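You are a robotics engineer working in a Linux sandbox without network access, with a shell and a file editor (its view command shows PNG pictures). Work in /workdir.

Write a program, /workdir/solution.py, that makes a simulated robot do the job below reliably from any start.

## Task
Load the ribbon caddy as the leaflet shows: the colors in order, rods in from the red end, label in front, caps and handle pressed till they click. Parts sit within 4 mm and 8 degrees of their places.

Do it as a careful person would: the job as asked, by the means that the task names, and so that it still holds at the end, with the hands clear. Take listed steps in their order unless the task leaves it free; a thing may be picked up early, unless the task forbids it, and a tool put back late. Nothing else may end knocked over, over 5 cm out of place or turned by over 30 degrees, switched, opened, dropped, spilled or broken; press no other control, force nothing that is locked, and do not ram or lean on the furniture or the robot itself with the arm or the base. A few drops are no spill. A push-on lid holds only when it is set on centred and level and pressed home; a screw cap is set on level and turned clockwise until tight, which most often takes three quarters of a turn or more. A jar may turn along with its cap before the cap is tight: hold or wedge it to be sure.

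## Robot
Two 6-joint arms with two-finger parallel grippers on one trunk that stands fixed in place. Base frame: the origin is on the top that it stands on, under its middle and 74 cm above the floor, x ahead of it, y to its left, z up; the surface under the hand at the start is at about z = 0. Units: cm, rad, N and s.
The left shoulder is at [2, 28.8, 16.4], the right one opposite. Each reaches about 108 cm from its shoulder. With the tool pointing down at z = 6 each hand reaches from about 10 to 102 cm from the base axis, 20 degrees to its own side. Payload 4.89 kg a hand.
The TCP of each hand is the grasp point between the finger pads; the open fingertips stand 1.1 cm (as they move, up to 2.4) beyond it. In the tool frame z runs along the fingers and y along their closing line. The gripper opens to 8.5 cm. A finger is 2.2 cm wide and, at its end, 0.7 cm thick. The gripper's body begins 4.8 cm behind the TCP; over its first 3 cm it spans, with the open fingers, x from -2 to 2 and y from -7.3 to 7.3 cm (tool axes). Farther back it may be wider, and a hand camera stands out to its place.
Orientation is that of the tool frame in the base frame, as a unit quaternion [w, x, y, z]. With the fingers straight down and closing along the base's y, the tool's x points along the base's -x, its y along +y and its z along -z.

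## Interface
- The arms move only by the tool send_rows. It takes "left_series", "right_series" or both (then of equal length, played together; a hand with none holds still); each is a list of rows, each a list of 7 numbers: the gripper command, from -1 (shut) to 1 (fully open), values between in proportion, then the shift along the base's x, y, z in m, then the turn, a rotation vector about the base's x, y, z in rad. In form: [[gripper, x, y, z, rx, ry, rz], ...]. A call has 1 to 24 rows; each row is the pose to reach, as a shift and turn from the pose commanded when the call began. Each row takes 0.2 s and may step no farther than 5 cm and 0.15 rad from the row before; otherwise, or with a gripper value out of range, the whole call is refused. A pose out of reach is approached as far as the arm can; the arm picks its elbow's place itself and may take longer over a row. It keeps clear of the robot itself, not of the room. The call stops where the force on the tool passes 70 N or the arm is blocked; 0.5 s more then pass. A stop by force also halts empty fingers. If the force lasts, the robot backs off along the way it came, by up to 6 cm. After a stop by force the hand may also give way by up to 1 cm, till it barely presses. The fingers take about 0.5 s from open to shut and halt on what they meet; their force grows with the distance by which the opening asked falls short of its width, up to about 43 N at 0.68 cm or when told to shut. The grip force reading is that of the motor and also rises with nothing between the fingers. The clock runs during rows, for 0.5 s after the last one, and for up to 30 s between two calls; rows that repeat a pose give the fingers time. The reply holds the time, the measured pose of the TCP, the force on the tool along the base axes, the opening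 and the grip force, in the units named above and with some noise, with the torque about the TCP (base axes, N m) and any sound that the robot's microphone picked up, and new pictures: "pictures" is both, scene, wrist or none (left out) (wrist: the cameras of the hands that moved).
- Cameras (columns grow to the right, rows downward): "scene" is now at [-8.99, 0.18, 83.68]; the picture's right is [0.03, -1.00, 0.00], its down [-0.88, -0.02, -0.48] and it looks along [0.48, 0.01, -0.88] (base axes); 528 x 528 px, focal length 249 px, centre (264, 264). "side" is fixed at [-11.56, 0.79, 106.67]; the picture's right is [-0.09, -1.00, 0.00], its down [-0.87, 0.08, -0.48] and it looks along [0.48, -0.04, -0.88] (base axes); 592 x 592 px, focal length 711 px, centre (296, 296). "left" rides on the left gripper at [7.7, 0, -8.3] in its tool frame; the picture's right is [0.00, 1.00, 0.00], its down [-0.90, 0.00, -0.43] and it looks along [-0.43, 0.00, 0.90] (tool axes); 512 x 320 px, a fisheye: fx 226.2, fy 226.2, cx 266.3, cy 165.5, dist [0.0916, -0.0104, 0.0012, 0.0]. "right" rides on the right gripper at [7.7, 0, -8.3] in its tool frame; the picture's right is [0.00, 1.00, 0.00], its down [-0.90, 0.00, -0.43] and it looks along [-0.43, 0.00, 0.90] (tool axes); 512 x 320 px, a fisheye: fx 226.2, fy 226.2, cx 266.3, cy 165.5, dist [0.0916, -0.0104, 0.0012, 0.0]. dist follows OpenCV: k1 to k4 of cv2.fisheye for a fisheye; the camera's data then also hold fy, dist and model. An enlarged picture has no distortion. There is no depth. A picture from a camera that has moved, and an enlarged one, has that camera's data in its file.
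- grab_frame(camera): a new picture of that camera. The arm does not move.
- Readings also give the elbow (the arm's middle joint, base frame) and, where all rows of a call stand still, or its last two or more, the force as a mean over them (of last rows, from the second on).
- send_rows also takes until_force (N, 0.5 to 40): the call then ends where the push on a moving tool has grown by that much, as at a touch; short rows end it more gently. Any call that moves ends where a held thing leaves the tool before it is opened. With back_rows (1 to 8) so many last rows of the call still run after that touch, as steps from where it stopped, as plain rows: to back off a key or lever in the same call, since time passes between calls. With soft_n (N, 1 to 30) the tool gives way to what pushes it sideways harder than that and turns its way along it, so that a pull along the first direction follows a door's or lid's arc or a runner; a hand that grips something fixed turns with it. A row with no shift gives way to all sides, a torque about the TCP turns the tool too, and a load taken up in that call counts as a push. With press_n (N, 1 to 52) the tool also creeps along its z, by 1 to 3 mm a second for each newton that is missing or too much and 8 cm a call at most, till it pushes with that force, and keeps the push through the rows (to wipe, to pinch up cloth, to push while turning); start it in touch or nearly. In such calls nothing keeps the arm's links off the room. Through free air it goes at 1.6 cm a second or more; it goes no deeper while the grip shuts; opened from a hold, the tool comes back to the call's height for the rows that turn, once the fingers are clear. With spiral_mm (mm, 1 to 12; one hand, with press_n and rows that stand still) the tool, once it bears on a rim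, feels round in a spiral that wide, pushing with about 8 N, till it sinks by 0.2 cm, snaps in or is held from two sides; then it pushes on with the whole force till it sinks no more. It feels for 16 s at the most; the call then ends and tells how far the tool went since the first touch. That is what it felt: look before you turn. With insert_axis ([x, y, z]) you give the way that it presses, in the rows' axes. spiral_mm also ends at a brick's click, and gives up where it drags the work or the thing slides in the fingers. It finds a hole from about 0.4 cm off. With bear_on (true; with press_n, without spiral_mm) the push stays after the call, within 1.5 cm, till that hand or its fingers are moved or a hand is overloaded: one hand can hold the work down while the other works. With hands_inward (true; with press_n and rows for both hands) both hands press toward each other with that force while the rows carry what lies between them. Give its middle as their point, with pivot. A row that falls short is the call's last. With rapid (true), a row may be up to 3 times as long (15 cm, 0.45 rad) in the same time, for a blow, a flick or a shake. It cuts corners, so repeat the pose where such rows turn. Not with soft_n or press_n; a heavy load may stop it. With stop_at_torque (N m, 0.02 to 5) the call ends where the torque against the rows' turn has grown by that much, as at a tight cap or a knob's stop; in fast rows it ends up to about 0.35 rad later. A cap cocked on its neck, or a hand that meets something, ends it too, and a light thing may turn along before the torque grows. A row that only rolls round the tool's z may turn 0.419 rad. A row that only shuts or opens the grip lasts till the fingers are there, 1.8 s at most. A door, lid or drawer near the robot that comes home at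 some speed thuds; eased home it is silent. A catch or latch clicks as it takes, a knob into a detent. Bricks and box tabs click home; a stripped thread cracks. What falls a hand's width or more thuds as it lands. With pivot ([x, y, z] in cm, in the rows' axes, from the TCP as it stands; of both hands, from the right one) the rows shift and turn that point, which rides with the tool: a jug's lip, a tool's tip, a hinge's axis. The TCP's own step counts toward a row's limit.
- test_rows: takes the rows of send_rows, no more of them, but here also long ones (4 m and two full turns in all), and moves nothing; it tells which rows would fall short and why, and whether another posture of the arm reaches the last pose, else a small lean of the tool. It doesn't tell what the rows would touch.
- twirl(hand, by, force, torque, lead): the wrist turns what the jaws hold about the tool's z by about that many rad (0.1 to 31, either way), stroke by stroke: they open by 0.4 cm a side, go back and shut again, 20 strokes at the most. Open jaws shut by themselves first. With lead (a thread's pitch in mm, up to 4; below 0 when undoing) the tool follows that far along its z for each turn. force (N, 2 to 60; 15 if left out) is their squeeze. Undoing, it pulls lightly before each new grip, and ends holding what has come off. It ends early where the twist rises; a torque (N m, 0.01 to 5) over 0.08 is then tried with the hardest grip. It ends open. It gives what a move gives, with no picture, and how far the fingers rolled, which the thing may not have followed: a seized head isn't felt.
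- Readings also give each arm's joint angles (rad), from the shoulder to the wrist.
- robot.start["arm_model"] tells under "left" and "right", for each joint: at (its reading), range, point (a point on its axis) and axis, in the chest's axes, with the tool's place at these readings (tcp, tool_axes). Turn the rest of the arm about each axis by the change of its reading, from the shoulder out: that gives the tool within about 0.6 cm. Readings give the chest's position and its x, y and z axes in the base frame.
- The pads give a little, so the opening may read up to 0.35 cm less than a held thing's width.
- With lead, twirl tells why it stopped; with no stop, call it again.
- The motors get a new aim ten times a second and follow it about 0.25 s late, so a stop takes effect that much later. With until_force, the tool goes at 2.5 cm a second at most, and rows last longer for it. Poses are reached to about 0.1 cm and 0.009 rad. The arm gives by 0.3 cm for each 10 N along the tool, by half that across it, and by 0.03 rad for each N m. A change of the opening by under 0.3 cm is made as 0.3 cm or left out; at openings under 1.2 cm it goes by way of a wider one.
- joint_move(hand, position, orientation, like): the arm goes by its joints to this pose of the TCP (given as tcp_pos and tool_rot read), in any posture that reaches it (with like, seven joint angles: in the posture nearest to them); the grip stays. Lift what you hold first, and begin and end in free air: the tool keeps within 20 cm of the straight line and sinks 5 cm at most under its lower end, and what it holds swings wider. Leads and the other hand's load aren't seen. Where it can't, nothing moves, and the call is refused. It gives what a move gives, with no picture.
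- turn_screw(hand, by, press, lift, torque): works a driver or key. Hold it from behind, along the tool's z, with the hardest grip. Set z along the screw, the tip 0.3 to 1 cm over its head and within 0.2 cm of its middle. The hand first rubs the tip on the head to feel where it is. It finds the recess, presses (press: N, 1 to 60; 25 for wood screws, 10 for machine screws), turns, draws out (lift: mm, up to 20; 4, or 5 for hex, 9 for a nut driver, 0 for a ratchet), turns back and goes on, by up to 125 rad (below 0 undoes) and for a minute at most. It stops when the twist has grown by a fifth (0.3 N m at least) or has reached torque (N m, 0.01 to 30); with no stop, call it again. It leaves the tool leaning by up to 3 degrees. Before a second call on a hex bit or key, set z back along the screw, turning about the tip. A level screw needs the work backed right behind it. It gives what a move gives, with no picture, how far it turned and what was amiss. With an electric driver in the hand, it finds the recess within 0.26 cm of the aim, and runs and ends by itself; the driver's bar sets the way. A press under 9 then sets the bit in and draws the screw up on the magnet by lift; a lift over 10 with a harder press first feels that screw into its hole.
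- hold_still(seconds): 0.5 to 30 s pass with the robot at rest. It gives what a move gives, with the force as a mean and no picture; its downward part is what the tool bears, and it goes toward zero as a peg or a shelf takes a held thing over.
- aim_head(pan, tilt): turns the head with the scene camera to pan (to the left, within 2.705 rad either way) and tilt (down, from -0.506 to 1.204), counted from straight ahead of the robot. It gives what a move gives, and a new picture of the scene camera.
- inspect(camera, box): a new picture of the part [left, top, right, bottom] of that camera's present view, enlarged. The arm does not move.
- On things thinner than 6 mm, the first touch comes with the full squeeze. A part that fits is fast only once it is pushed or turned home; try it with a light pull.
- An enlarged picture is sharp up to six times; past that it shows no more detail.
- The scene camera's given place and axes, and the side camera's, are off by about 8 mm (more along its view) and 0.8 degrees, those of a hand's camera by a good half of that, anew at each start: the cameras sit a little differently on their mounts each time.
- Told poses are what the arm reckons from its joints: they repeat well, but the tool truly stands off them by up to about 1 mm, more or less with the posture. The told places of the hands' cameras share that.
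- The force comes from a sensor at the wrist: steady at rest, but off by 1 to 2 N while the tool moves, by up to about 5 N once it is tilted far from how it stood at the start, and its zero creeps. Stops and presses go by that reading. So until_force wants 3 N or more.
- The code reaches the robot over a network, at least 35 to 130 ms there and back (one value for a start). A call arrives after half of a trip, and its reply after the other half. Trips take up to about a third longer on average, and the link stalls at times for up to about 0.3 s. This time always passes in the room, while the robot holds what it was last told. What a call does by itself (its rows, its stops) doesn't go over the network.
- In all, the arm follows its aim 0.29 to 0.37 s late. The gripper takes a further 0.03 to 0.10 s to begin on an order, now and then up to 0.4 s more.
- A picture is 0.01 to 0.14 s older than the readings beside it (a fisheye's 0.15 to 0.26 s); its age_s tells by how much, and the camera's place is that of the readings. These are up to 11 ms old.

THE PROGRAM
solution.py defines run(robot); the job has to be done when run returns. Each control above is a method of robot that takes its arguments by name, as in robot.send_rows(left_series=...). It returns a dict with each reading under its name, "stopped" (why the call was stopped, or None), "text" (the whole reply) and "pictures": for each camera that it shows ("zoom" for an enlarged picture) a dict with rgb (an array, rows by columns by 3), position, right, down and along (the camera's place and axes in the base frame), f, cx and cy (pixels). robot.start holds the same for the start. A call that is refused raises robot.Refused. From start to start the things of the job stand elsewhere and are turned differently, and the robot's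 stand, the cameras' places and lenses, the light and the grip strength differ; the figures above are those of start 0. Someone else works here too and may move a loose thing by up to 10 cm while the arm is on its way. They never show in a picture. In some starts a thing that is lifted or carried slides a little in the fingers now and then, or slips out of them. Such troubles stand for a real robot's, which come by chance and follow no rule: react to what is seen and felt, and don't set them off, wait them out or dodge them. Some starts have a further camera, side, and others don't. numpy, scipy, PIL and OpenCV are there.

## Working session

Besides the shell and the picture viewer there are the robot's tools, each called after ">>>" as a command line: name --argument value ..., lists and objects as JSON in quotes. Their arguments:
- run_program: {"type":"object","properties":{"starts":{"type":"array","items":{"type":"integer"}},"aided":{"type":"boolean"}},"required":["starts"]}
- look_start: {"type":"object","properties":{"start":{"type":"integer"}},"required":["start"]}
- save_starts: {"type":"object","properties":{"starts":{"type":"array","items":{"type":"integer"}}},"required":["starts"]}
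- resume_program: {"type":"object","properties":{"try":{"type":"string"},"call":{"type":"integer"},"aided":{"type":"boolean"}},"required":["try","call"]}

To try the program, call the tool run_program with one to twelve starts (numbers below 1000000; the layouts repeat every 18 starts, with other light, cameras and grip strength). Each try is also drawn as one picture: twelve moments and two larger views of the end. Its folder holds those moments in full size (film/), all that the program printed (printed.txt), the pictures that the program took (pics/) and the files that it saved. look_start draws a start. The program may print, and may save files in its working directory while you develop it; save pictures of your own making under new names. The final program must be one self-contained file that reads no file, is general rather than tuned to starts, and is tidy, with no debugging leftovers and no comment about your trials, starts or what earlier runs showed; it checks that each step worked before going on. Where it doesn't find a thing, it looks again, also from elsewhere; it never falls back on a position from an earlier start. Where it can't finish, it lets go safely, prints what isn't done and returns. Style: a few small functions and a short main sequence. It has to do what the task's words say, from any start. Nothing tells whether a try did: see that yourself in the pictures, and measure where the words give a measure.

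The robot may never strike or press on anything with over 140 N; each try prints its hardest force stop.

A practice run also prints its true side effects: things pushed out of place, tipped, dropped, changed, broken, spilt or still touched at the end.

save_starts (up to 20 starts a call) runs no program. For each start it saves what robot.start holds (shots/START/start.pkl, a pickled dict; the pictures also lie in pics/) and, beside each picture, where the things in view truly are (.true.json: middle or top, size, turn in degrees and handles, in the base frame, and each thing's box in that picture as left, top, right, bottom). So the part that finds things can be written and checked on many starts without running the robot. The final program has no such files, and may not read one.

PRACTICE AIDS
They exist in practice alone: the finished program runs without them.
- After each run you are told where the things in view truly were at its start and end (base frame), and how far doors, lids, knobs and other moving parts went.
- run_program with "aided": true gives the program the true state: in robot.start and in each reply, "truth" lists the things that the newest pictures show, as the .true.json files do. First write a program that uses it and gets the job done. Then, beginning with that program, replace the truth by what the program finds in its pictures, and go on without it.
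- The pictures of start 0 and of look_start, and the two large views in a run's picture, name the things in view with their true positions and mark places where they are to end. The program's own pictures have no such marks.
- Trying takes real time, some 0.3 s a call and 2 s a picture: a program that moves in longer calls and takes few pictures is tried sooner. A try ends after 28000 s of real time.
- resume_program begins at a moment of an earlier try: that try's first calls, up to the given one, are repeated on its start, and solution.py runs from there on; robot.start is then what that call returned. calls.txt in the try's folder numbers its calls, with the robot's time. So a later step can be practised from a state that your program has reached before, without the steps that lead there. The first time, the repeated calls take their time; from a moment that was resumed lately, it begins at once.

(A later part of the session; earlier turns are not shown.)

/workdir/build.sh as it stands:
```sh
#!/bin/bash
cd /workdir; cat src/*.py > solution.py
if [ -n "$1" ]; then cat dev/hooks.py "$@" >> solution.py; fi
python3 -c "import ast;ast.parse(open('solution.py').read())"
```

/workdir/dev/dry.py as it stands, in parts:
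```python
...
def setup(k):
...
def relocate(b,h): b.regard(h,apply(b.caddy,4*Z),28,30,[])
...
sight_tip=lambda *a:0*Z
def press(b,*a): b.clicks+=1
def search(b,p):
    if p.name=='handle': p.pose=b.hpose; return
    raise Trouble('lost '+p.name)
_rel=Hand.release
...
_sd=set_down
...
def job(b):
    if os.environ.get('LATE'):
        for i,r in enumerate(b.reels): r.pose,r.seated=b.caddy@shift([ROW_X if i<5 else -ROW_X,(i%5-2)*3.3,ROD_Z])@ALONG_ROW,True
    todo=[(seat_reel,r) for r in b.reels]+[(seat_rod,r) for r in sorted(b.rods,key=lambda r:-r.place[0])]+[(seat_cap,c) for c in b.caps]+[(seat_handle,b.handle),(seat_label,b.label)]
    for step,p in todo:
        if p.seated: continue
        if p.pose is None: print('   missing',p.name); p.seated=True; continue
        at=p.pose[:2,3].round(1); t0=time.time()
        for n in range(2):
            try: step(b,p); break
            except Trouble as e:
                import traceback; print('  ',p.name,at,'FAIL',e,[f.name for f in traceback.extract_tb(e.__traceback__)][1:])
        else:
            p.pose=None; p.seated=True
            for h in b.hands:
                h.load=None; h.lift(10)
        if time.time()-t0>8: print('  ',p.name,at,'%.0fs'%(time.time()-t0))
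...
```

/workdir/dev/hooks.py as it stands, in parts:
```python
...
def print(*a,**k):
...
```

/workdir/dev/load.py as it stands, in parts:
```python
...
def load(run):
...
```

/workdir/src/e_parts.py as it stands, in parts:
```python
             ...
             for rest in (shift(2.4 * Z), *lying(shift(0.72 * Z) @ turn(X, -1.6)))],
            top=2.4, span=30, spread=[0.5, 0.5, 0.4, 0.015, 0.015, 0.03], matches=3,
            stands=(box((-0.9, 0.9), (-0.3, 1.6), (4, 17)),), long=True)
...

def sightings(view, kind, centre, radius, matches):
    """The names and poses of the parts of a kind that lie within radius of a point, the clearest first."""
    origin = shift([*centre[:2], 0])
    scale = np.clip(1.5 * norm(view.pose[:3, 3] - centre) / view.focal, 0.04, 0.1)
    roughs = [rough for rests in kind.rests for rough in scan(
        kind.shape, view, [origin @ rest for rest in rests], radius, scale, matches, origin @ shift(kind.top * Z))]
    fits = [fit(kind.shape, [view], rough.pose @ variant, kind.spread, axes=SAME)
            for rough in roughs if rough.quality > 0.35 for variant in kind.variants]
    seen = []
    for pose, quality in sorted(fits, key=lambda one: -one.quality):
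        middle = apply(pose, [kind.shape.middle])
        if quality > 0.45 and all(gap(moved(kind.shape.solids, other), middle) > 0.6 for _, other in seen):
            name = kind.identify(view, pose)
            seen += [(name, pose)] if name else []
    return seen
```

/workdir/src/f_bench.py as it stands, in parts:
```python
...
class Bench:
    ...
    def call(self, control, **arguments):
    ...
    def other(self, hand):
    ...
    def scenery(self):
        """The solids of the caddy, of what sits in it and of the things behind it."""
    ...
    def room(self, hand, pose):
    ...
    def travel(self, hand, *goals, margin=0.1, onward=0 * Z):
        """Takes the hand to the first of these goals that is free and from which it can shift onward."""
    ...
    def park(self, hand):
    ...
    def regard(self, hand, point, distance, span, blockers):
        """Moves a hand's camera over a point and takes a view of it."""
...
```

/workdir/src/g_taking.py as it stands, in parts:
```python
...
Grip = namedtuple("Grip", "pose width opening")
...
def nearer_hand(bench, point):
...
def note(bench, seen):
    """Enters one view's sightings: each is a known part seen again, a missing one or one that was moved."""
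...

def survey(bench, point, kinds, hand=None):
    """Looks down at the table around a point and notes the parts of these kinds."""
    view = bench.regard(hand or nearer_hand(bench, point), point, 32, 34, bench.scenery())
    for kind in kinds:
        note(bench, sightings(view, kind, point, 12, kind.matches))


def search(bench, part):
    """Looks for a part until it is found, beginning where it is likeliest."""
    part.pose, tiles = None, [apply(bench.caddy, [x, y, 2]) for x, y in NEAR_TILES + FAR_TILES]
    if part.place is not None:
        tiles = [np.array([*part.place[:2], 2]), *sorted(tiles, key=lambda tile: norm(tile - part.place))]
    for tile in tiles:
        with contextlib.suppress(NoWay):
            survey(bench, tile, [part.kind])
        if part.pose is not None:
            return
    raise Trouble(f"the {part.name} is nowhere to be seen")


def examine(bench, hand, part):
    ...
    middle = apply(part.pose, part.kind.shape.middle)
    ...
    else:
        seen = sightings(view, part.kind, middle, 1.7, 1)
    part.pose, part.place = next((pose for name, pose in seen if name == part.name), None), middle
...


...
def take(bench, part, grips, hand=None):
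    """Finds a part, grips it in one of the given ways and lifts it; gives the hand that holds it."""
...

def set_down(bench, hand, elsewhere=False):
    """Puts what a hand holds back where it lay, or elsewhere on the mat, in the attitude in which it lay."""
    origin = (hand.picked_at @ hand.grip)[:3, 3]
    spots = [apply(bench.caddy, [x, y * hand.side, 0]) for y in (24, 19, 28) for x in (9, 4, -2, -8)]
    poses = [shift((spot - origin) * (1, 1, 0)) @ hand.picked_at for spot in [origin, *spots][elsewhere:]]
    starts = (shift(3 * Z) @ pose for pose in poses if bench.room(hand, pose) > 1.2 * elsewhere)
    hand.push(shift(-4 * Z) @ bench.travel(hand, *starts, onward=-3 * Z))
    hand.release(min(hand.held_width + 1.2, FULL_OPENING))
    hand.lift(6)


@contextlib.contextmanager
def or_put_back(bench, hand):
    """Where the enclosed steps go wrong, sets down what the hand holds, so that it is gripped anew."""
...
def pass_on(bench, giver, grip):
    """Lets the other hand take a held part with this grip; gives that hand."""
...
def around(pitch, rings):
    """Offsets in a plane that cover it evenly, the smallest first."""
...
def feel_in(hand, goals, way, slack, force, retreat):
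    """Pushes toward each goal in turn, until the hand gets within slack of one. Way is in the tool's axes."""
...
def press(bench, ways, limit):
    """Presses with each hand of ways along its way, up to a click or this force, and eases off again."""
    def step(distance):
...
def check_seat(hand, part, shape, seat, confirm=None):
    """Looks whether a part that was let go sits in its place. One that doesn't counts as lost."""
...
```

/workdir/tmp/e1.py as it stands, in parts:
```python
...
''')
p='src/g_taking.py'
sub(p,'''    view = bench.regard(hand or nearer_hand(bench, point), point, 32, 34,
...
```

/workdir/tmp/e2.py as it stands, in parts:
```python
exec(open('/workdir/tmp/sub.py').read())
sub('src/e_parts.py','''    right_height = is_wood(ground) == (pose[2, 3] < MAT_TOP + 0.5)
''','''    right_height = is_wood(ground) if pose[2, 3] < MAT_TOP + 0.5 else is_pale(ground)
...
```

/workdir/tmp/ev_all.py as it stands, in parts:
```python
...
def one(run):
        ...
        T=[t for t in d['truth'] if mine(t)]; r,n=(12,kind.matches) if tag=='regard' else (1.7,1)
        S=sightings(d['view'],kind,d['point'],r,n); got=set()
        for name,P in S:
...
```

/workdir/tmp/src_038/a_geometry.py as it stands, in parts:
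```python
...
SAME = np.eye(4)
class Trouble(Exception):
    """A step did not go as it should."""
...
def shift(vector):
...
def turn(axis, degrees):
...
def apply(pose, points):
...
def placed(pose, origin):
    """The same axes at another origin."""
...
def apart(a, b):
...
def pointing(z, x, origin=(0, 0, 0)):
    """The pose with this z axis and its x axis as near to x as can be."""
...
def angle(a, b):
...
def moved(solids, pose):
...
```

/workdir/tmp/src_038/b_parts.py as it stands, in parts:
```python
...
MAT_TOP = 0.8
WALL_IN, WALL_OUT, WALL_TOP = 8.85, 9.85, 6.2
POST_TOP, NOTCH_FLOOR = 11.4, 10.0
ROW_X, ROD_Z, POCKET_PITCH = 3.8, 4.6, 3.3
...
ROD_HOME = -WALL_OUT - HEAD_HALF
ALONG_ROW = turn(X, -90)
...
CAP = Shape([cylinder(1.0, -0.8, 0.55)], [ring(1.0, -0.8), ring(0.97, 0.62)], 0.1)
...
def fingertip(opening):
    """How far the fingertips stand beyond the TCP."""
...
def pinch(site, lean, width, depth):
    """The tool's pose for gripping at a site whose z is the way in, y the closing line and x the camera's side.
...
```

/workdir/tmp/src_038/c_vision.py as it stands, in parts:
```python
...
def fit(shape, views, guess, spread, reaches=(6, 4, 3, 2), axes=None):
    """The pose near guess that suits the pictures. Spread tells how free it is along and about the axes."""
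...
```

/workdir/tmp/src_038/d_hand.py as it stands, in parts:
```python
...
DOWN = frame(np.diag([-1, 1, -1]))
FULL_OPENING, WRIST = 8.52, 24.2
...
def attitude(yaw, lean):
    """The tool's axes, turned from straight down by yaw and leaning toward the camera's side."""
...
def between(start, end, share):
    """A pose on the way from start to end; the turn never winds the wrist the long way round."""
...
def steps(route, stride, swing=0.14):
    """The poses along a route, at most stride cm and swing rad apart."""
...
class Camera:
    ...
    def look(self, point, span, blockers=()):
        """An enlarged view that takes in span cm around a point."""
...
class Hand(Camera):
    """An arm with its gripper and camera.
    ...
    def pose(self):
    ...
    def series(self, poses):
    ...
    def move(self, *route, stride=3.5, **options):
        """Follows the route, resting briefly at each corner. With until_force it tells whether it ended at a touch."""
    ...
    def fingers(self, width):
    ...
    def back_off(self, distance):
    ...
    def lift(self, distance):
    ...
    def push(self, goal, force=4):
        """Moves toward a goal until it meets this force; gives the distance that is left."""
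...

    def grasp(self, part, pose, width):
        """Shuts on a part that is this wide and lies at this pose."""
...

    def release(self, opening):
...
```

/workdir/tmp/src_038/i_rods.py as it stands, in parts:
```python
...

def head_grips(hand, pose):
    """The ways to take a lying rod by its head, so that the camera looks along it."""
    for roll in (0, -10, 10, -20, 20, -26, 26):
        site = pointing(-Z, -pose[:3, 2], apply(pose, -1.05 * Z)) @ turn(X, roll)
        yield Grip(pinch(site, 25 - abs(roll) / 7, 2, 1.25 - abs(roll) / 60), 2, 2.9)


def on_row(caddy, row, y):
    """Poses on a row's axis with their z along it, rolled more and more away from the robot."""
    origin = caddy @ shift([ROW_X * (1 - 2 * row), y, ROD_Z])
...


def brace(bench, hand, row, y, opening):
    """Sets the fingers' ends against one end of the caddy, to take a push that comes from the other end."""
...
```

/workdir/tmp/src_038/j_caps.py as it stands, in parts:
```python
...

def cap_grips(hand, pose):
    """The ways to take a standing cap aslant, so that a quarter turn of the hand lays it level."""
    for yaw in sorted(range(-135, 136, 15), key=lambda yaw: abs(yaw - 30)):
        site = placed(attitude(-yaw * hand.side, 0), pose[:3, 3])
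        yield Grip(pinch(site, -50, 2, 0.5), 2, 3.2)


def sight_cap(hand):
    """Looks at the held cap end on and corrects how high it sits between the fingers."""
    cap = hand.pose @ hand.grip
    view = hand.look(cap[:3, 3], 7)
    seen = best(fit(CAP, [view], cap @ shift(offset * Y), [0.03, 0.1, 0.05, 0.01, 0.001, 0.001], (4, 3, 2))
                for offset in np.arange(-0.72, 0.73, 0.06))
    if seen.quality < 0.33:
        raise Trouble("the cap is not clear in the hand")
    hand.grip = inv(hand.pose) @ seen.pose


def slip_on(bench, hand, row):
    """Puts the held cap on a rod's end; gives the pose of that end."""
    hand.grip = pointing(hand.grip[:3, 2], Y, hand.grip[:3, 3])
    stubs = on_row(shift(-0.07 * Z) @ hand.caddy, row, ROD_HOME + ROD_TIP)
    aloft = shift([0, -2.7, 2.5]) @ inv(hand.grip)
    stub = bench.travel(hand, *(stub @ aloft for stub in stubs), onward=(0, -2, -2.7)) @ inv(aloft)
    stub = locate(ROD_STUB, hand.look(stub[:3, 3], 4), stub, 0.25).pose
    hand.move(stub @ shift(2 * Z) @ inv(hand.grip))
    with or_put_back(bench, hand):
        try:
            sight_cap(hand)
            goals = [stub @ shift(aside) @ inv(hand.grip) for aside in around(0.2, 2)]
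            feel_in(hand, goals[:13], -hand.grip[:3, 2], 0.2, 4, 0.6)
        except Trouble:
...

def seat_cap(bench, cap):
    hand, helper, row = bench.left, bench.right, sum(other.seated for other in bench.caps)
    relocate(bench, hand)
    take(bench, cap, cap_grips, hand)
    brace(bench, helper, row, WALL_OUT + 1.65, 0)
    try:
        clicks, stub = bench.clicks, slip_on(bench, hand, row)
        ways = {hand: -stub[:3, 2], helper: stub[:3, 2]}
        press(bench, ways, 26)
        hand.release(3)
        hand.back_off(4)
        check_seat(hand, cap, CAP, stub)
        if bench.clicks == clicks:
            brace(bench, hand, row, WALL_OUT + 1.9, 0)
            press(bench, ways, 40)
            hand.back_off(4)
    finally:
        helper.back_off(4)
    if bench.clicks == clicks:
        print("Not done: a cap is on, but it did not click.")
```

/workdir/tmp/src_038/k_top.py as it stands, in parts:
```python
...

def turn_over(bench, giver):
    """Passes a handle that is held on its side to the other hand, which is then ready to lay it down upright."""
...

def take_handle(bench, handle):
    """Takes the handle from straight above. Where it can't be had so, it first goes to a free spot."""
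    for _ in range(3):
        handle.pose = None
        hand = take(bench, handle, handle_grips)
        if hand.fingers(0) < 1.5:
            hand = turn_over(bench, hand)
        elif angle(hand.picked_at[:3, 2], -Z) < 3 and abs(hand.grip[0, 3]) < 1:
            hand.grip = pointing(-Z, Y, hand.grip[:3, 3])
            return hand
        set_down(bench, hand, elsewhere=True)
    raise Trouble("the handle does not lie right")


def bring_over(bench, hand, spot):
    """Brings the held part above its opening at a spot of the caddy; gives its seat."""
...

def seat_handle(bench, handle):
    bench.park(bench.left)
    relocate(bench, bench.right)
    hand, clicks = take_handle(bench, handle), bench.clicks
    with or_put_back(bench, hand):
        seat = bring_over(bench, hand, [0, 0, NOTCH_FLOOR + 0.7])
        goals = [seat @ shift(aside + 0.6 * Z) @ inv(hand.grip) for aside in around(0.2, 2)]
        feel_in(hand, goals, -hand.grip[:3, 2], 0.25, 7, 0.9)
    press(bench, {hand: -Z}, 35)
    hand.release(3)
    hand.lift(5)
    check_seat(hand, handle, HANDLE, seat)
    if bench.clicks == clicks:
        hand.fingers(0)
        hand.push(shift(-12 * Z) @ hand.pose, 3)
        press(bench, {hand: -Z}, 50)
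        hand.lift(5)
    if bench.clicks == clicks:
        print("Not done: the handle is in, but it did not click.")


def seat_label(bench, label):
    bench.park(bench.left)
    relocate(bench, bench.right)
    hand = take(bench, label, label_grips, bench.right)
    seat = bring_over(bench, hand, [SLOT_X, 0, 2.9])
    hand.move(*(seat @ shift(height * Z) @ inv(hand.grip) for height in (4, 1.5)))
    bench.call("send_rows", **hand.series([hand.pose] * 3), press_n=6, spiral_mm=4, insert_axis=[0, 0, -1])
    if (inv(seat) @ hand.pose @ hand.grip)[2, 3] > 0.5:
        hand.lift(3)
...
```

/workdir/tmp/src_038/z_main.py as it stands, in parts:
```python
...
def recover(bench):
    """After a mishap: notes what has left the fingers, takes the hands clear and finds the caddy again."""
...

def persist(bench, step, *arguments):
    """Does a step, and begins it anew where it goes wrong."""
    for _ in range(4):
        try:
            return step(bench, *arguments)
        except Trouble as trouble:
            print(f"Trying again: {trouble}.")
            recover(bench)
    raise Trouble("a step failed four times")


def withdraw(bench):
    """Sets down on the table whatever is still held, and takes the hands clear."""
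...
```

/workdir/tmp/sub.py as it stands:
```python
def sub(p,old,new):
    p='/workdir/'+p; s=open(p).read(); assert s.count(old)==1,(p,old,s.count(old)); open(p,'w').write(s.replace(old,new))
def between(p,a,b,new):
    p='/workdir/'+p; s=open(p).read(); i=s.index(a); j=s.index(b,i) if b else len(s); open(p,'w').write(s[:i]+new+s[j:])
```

```bash
cd /workdir; cat > tmp/e3.py <<'E'
exec(open('/workdir/tmp/sub.py').read())
p='src/e_parts.py'
sub(p,'spread=[0.5, 0.5, 0.4, 0.015, 0.015, 0.03]','spread=[0.5, 0.5, 0.5, 0.04, 0.04, 0.03]')
sub(p,'''def sightings(view, kind, centre, radius, matches):
    """The names and poses of the parts of a kind that lie within radius of a point, the clearest first."""
    origin = shift([*centre[:2], 0])
''','''def sightings(views, kind, centre, radius, matches):
    """The names and poses of the parts of a kind that lie within radius of a point, the clearest first."""
    view, origin = views[0], shift([*centre[:2], 0])
''')
sub(p,'fit(kind.shape, [view], rough.pose @ variant','fit(kind.shape, views, rough.pose @ variant')
p='src/g_taking.py'
between(p,'def survey','def search','''def survey(bench, point, kinds):
    """Looks down at the table around a point and notes the parts of these kinds. Long ones take two views."""
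    hand = nearer_hand(bench, point)
    views = [bench.regard(hand, point, 32, 34, bench.scenery())]
    if kinds[0].long:
        bench.travel(hand, *(shift([x, y, 0]) @ hand.pose for x in (10, -10) for y in (-4, 4)), margin=2)
        views.append(hand.look(point, 34, bench.scenery()))
    for kind in kinds:
        note(bench, sightings(views, kind, point, 12, kind.matches))


''')
sub(p,'sightings(view, part.kind, middle, 1.7, 1)','sightings([view], part.kind, middle, 1.7, 1)')
between(p,'def set_down','@contextlib','''def set_down(bench, hand, elsewhere=False):
    """Puts what a hand holds back where it lay, or elsewhere on the mat, in the attitude in which it lay."""
    origin = (hand.picked_at @ hand.grip)[:3, 3]
    spots = [apply(bench.caddy, [x, y * hand.side, 0]) for y in (24, 19, 28) for x in (9, 4, -2, -8)]
    poses = [shift((spot - origin) * (1, 1, 0)) @ hand.picked_at for spot in [origin, *spots][elsewhere:]]
    starts = (shift(3 * Z) @ pose for pose in poses if bench.room(hand, pose) > 1.2 * elsewhere)
    hand.push(shift(-4 * Z) @ bench.travel(hand, *starts, onward=-3 * Z))
    hand.release(min(hand.held_width + 1.2, FULL_OPENING))
    hand.lift(6)


''')
p='src/d_hand.py'
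sub(p,'''    def grasp(self, part''','''    def wiggle_down(self, force, spiral):
        """Feels for an opening in a spiral this many mm wide, and pushes down into it with this force."""
        self.bench.call("send_rows", **self.series([self.pose] * 3), press_n=force, spiral_mm=spiral,
                        insert_axis=[0, 0, -1])

    def grasp(self, part''')
p='src/i_rods.py'
between(p,'def head_grips','def on_row','''def head_grips(hand, pose):
    """The ways to take a lying rod by its head, so that the camera looks along it."""
    depth = np.clip(pose[2, 3] - MAT_TOP - 0.15, 0.85, 1.4)
    for roll in (0, -10, 10, -20, 20, -26, 26):
        site = pointing(-Z, -pose[:3, 2], apply(pose, -0.85 * Z)) @ turn(X, roll)
        yield Grip(pinch(site, 25 - abs(roll) / 7, 2, depth - abs(roll) / 60), 2, 2.9)


''')
p='src/j_caps.py'
between(p,'def cap_grips','def sight_cap','''def cap_grips(hand, pose):
    """The ways to take a cap: first those that suit a rod, then those that serve to tip it onto its next side."""
    yaws = sorted(range(-135, 136, 15), key=lambda yaw: abs(yaw - 30))
    sites = [placed(attitude(-yaw * hand.side, 0), pose[:3, 3]) for yaw in yaws]
    if pose[2, 2] > 0.7:
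        yield from (Grip(pinch(site, -50, 2, 0.5), 2, 3.2) for site in sites)
    choices = itertools.product((40, 0) if pose[2, 2] > 0.7 else (40, -50, 0), sites)
    if abs(pose[2, 2]) < 0.7:
        choices = [(lean, pointing(-Z, end * pose[:3, 2], pose[:3, 3]))
                   for lean, end in ((40, 1), (-50, -1), (0, 1), (0, -1), (40, -1), (-50, 1))]
    for lean, site in choices:
        inside = [0.14 * np.sign(lean), 0, fingertip(2) - (0.02 if lean else 0.55)]
        yield Grip(site @ turn(Y, -lean) @ shift(np.negative(inside)), 2, 3.2)


def take_cap(bench, hand, cap):
    """Takes a cap aslant as it stands on its mouth. One that can't be had so is first tipped or moved."""
    for _ in range(5):
        take(bench, cap, cap_grips, hand)
        lean = round(angle(hand.picked_at[:3, 0], Z) - 90, -1)
        if lean == -50 and (hand.picked_at @ hand.grip)[2, 2] > 0.7:
            return
        choices = [attitude(yaw, other) for yaw in (-90, 90) for other in (lean - 90, lean, lean + 90)
                   if abs(other) <= 50]
        axes = max(choices, key=lambda axes: (axes @ hand.grip)[:3, 2] @ (Z + Y / 2) - axes[1, 2] / 10)
        hand.picked_at = shift((MAT_TOP + 1) * Z) @ axes @ shift(-hand.grip[:3, 3])
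        set_down(bench, hand, elsewhere=True)
    raise Trouble("a cap does not stand right")


''')
between(p,'def seat_cap',None,'''def seat_cap(bench, cap):
    hand, helper, row = bench.left, bench.right, sum(other.seated for other in bench.caps)
    relocate(bench, hand)
    take_cap(bench, hand, cap)
    brace(bench, helper, row, WALL_OUT + 1.65, 0)
    try:
        clicks, stub = bench.clicks, slip_on(bench, hand, row)
        ways = {hand: -stub[:3, 2], helper: stub[:3, 2]}
        press(bench, ways, 26)
        hand.release(3)
        hand.back_off(4)
        if bench.clicks == clicks:
            check_seat(hand, cap, CAP, stub)
            brace(bench, hand, row, WALL_OUT + 1.9, 0)
            press(bench, ways, 40)
            hand.back_off(4)
        cap.pose, cap.seated = stub, True
    finally:
        helper.back_off(4)
    if bench.clicks == clicks:
        print("Not done: a cap is on, but it did not click.")


''')
p='src/k_top.py'
between(p,'def turn_over','def take_handle','''def turn_over(bench, giver, heading=1):
    """Gives the handle a quarter turn about its length by passing it to the other hand, and lays it down.

    With heading -1 it is laid down end for end, so that the next quarter turn goes on the same way round.
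    """
    rolled = turn(X, -45 * giver.side) @ DOWN
    bench.travel(giver, *(bench.caddy @ shift([x, 0, z]) @ rolled for x in (4, 8) for z in (18, 22)), margin=2)
    site = placed(turn(X, 90 * giver.side) @ giver.pose, apply(giver.pose, [5.5, 0, giver.grip[2, 3]]))
    taker = pass_on(bench, giver, Grip(pinch(site, 0, 1.6, 0.45), 1.55, 3.2))
    axes = attitude(-90 * heading * taker.side, 0)
    taker.picked_at = shift((MAT_TOP + 0.7) * Z) @ axes @ shift(-taker.grip[:3, 3])
    set_down(bench, taker, elsewhere=True)


''')
between(p,'def take_handle','def bring_over','''def take_handle(bench, handle):
    """Takes the handle from straight above. Where it can't be had so, it first goes to a free spot."""
    for _ in range(4):
        hand = take(bench, handle, handle_grips)
        if hand.fingers(0) < 1.5:
            turn_over(bench, hand)
        elif angle(hand.picked_at[:3, 2], -Z) > 3 or abs(hand.grip[0, 3]) > 1:
            set_down(bench, hand, elsewhere=True)
        else:
            hand.grip = pointing(-Z, Y, hand.grip[:3, 3])
            return hand
    raise Trouble("the handle does not lie right")


''')
between(p,'def seat_handle','def seat_label','''def seat_handle(bench, handle):
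    """Presses the handle into its notches. Where it sinks in and comes out again freely, it is upside down."""
    bench.park(bench.left)
    relocate(bench, bench.right)
    hand, clicks = take_handle(bench, handle), bench.clicks
    with or_put_back(bench, hand):
        seat = bring_over(bench, hand, [0, 0, NOTCH_FLOOR + 0.7])
        goals = [seat @ shift(aside + 0.6 * Z) @ inv(hand.grip) for aside in around(0.2, 2)]
        feel_in(hand, goals, -hand.grip[:3, 2], 0.25, 7, 0.9)
        hand.wiggle_down(25, 3)
        if bench.clicks == clicks:
            press(bench, {hand: -Z}, 35)
        if bench.clicks == clicks and (inv(seat) @ hand.pose @ hand.grip)[2, 3] > 0.3:
            hand.lift(3)
            raise Trouble("the handle does not go down")
    if bench.clicks == clicks:
        hand.lift(4)
        turn_over(bench, hand, -1)
        raise Trouble("the handle does not click this side up")
    hand.release(3)
    handle.pose, handle.seated = seat, True
    hand.lift(5)


''')
sub(p,'''    bench.call("send_rows", **hand.series([hand.pose] * 3), press_n=6, spiral_mm=4, insert_axis=[0, 0, -1])
''','''    hand.wiggle_down(6, 4)
''')
p='src/z_main.py'
between(p,'def persist','def withdraw','''def persist(bench, step, *arguments):
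    """Does a step, and begins it anew where it goes wrong."""
    for _ in range(6):
        try:
            return step(bench, *arguments)
        except Trouble as trouble:
            print(f"Trying again: {trouble}.")
            recover(bench)
    raise Trouble("a step failed six times")


''')
E
python3 tmp/e3.py; sed -i "s/S=sightings(d\['view'\],kind/S=sightings([d['view']],kind/" tmp/ev_all.py
python3 - <<'E'
import glob,re
fs=sorted(glob.glob('/workdir/src/*.py'))
for f in fs:
    s=open(f).read().strip('\n'); open(f,'w').write(s+('\n' if f==fs[-1] else '\n\n\n'))
E
grep -n "handle" runs/038_start49/trace.txt | head -3; grep -n "== \|stopped" runs/038_start50/trace.txt | sed -n 11,16p; grep -n "== " runs/038_start54/trace.txt | tail -8; LATE=1 python3 dev/dry.py 0 13
```

```text
168:[561] == handle call 561 t 899
183:[637] push left seat_handle left 9.23 F [ 1.6 -1.6  2. ]
187:[729] Trying again: the handle is nowhere to be seen.
93:[332] == white reel call 332 t 545
105:[364] == rod1 call 364 t 594
122:[397] == rod0 call 397 t 647
135:[426] == cap0 call 426 t 697
140:[443]   [443] stopped stopped in row 21 (left hand): the held thing left the tool; the commanded pose is now the measured one
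141:[444] Trying again: the left hand was stopped: stopped in row 21 (left hand): the held thing left the tool; the commanded pose is now the measured one.
108:[381] == white reel call 381 t 621
118:[411] == rod0 call 411 t 677
133:[442] == rod1 call 442 t 727
150:[477] == cap0 call 477 t 781
160:[511] == cap1 call 511 t 830
174:[565] == handle call 565 t 912
203:[834] == label call 834 t 1382
209:[862] == end call 862 t 1440
layout 0 [29.4  -2.65]
   rod [ 18.6 -13.3] FAIL lost rod ['seat_rod', 'take', 'search']
   rod [ 18.6 -13.3] FAIL lost rod ['seat_rod', 'take', 'search']Traceback (most recent call last):
  File "/workdir/dev/dry.py", line 72, in <module>
    b,T=setup(k); t0=time.time(); print('layout',k,b.caddy[:2,3]); job(b)
                                                                   ~~~^^^
  File "/workdir/dev/dry.py", line 62, in job
    try: step(b,p); break
         ~~~~^^^^^
  File "<string>", line 1313, in seat_rod
  File "/workdir/dev/dry.py", line 31, in relocate
    def relocate(b,h): b.regard(h,apply(b.caddy,4*Z),28,30,[])
                       ~~~~~~~~^^^^^^^^^^^^^^^^^^^^^^^^^^^^^^^
  File "<string>", line 870, in regard
  File "<string>", line 857, in travel
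  File "<string>", line 832, in room
  File "<string>", line 827, in gaps
  File "<string>", line 819, in obstacles
  File "<string>", line 815, in scenery
  File "<string>", line 101, in moved
ValueError: matmul: Input operand 0 does not have enough dimensions (has 0, gufunc core with signature (n?,k),(k,m?)->(n?,m?) requires 1)
```

```bash
cd /workdir; cat > tmp/e4.py <<'E'
exec(open('/workdir/tmp/sub.py').read())
sub('dev/dry.py',"    raise Trouble('lost '+p.name)","    if p.name!='rod': raise Trouble('lost '+p.name)")
sub('dev/dry.py',"p.pose=None; p.seated=True","p.pose=shift(-50*Z); p.seated=True")
sub('dev/dry.py',"print('   missing',p.name); p.seated=True","print('   missing',p.name); p.pose=shift(-50*Z); p.seated=True")
sub('dev/dry.py',"def press(b,*a): b.clicks+=1","def press(b,*a): b.clicks+=1\n_wd=Hand.wiggle_down\ndef wd(s,*a): _wd(s,*a); s.bench.clicks+=1\nHand.wiggle_down=wd")
E
python3 tmp/e4.py; LATE=1 python3 dev/dry.py 0 13 6
cat > tmp/d3.py <<'E'
import os,sys
os.environ['LATE']='1'
src=open('/workdir/dev/dry.py').read().split("if __name__")[0]; exec(src)
k=int(sys.argv[1])
rng=np.random.default_rng(k)
cases=[((1,13.1),turn(X,180)),((0,12),SAME),((-5,20),turn(X,180))]+[((rng.uniform(-12,8),rng.uniform(13,25)),turn(Z,a)@ALONG_ROW) for a in range(0,360,45)]
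for xy,R in cases:
    b,T=setup(k)
    for i,r in enumerate(b.reels): r.pose,r.seated=b.caddy@shift([ROW_X if i<5 else -ROW_X,(i%5-2)*3.3,ROD_Z])@ALONG_ROW,True
    for i,r in enumerate(b.rods): r.pose,r.seated=on_row(b.caddy,i,ROD_HOME)[0],True
    c=b.caps[0]; c.pose=b.caddy@shift([*xy,1.8 if abs(R[2,2])<.5 else 1.6])@R; log=[]
    def set_down(b,h,**kw):
        h.push=lambda g,*a:h.move(shift(-3*Z)@h.pose); _sd(b,h,**kw); del h.push; log.append((apply(inv(b.caddy),c.pose[:3,3]).round(0)[:2].tolist(),c.pose[:3,2].round(1).tolist()))
    try: take_cap(b,b.left,c); r='ok'
    except Trouble as e: r='FAIL %s'%e
    print(np.round(xy),R[:3,2].round(1),r,log)
E
python3 tmp/d3.py 0 > tmp/o1.txt & python3 tmp/d3.py 6 > tmp/o2.txt; wait; cat tmp/o1.txt tmp/o2.txt
```

```text
layout 0 [29.4  -2.65]
   set down handle
layout 13 [34.4  -7.65]
   set down handle
layout 6 [34.4  12.35]
   set down handle
[ 1. 13.] [ 0. -0. -1.] ok [([9.0, 24.0], [-0.0, 1.0, -0.0]), ([9.0, 24.0], [-0.0, -0.0, 1.0])]
[ 0 12] [0. 0. 1.] ok [([9.0, 24.0], [0.0, -0.0, 1.0])]
[-5 20] [ 0. -0. -1.] ok [([9.0, 24.0], [-0.0, 1.0, 0.0]), ([9.0, 24.0], [0.0, -0.0, 1.0])]
[ 1. 16.] [0. 1. 0.] ok [([9.0, 24.0], [0.0, 1.0, 0.0]), ([9.0, 24.0], [0.0, 0.0, 1.0])]
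[-11.  13.] [-0.7  0.7  0. ] ok [([9.0, 24.0], [-0.0, 1.0, 0.0]), ([9.0, 24.0], [0.0, 0.0, 1.0])]
[ 4. 24.] [-1.  0.  0.] ok [([9.0, 24.0], [0.0, 1.0, 0.0]), ([9.0, 24.0], [0.0, 0.0, 1.0])]
[ 0. 22.] [-0.7 -0.7  0. ] ok [([9.0, 24.0], [0.0, 1.0, 0.0]), ([9.0, 24.0], [0.0, 0.0, 1.0])]
[-1. 24.] [-0. -1.  0.] ok [([9.0, 24.0], [-0.0, 1.0, 0.0]), ([9.0, 24.0], [-0.0, 0.0, 1.0])]
[ 4. 13.] [ 0.7 -0.7  0. ] FAIL there is no free way to grip the cap []
[ 5. 13.] [ 1. -0.  0.] FAIL there is no free way to grip the cap []
[ 3. 15.] [0.7 0.7 0. ] ok [([9.0, 24.0], [-0.0, 0.0, 1.0])]
[ 1. 13.] [ 0. -0. -1.] ok [([9.0, 24.0], [-0.0, 1.0, -0.0]), ([9.0, 24.0], [-0.0, -0.0, 1.0])]
[ 0 12] [0. 0. 1.] ok [([9.0, 24.0], [0.0, 0.0, 1.0])]
[-5 20] [ 0. -0. -1.] ok [([9.0, 24.0], [-0.0, 1.0, -0.0]), ([9.0, 24.0], [0.0, -0.0, 1.0])]
[-1. 17.] [0. 1. 0.] ok [([9.0, 24.0], [-0.0, 0.0, 1.0])]
[-5. 17.] [-0.7  0.7  0. ] ok [([9.0, 24.0], [-0.0, 1.0, 0.0]), ([9.0, 24.0], [0.0, 0.0, 1.0])]
[ 8. 21.] [-1.  0.  0.] ok [([9.0, 24.0], [-0.0, 1.0, 0.0]), ([9.0, 24.0], [-0.0, 0.0, 1.0])]
[ 1. 17.] [-0.7 -0.7  0. ] ok [([9.0, 24.0], [0.0, 1.0, 0.0]), ([9.0, 24.0], [0.0, 0.0, 1.0])]
[ 2. 14.] [-0. -1.  0.] ok [([9.0, 24.0], [0.0, 1.0, 0.0]), ([9.0, 24.0], [0.0, 0.0, 1.0])]
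[-11.  23.] [ 0.7 -0.7  0. ] ok [([9.0, 24.0], [0.0, 0.0, 1.0])]
[-12.  25.] [ 1. -0.  0.] ok [([9.0, 24.0], [0.0, 0.0, 1.0])]
[ 5. 22.] [0.7 0.7 0. ] ok [([9.0, 24.0], [-0.0, 0.0, 1.0])]
```

```bash
cd /workdir; cat > dev/lab_drop.py <<'E'

# every kind of part is let fall once, somewhere along its carry
_move=Hand.move; _TODO={'rod':1,'cap':2,'handle':1}; _RNG=[None]
def _move2(self,*route,**k):
    if self.load and _TODO.get(self.load.name) and not k and sum(apart(a,b) for a,b in itertools.pairwise([self.pose,*route]))>12 and _RNG[0].random()<.8:
        _TODO[self.load.name]-=1; poses=steps([self.pose,*route],2); n=int(_RNG[0].uniform(0.05,.6)*len(poses))
        _move(self,*poses[:n+1:2]); print('let fall',self.load.name,apply(inv(self.caddy),(self.pose@self.grip)[:3,3])); self.fingers(4); self.bench.call('hold_still',seconds=1)
        raise Trouble('dropped')
    return _move(self,*route,**k)
Hand.move=_move2
def seat_reel(bench,reel): pass
_run2=run
def run(robot):
    _RNG[0]=np.random.default_rng(int(1e4*abs(sum(robot.start['pictures']['scene']['position']))))
    _run2(robot)
E
./build.sh dev/lab_drop.py
```

```text
(no output)
```

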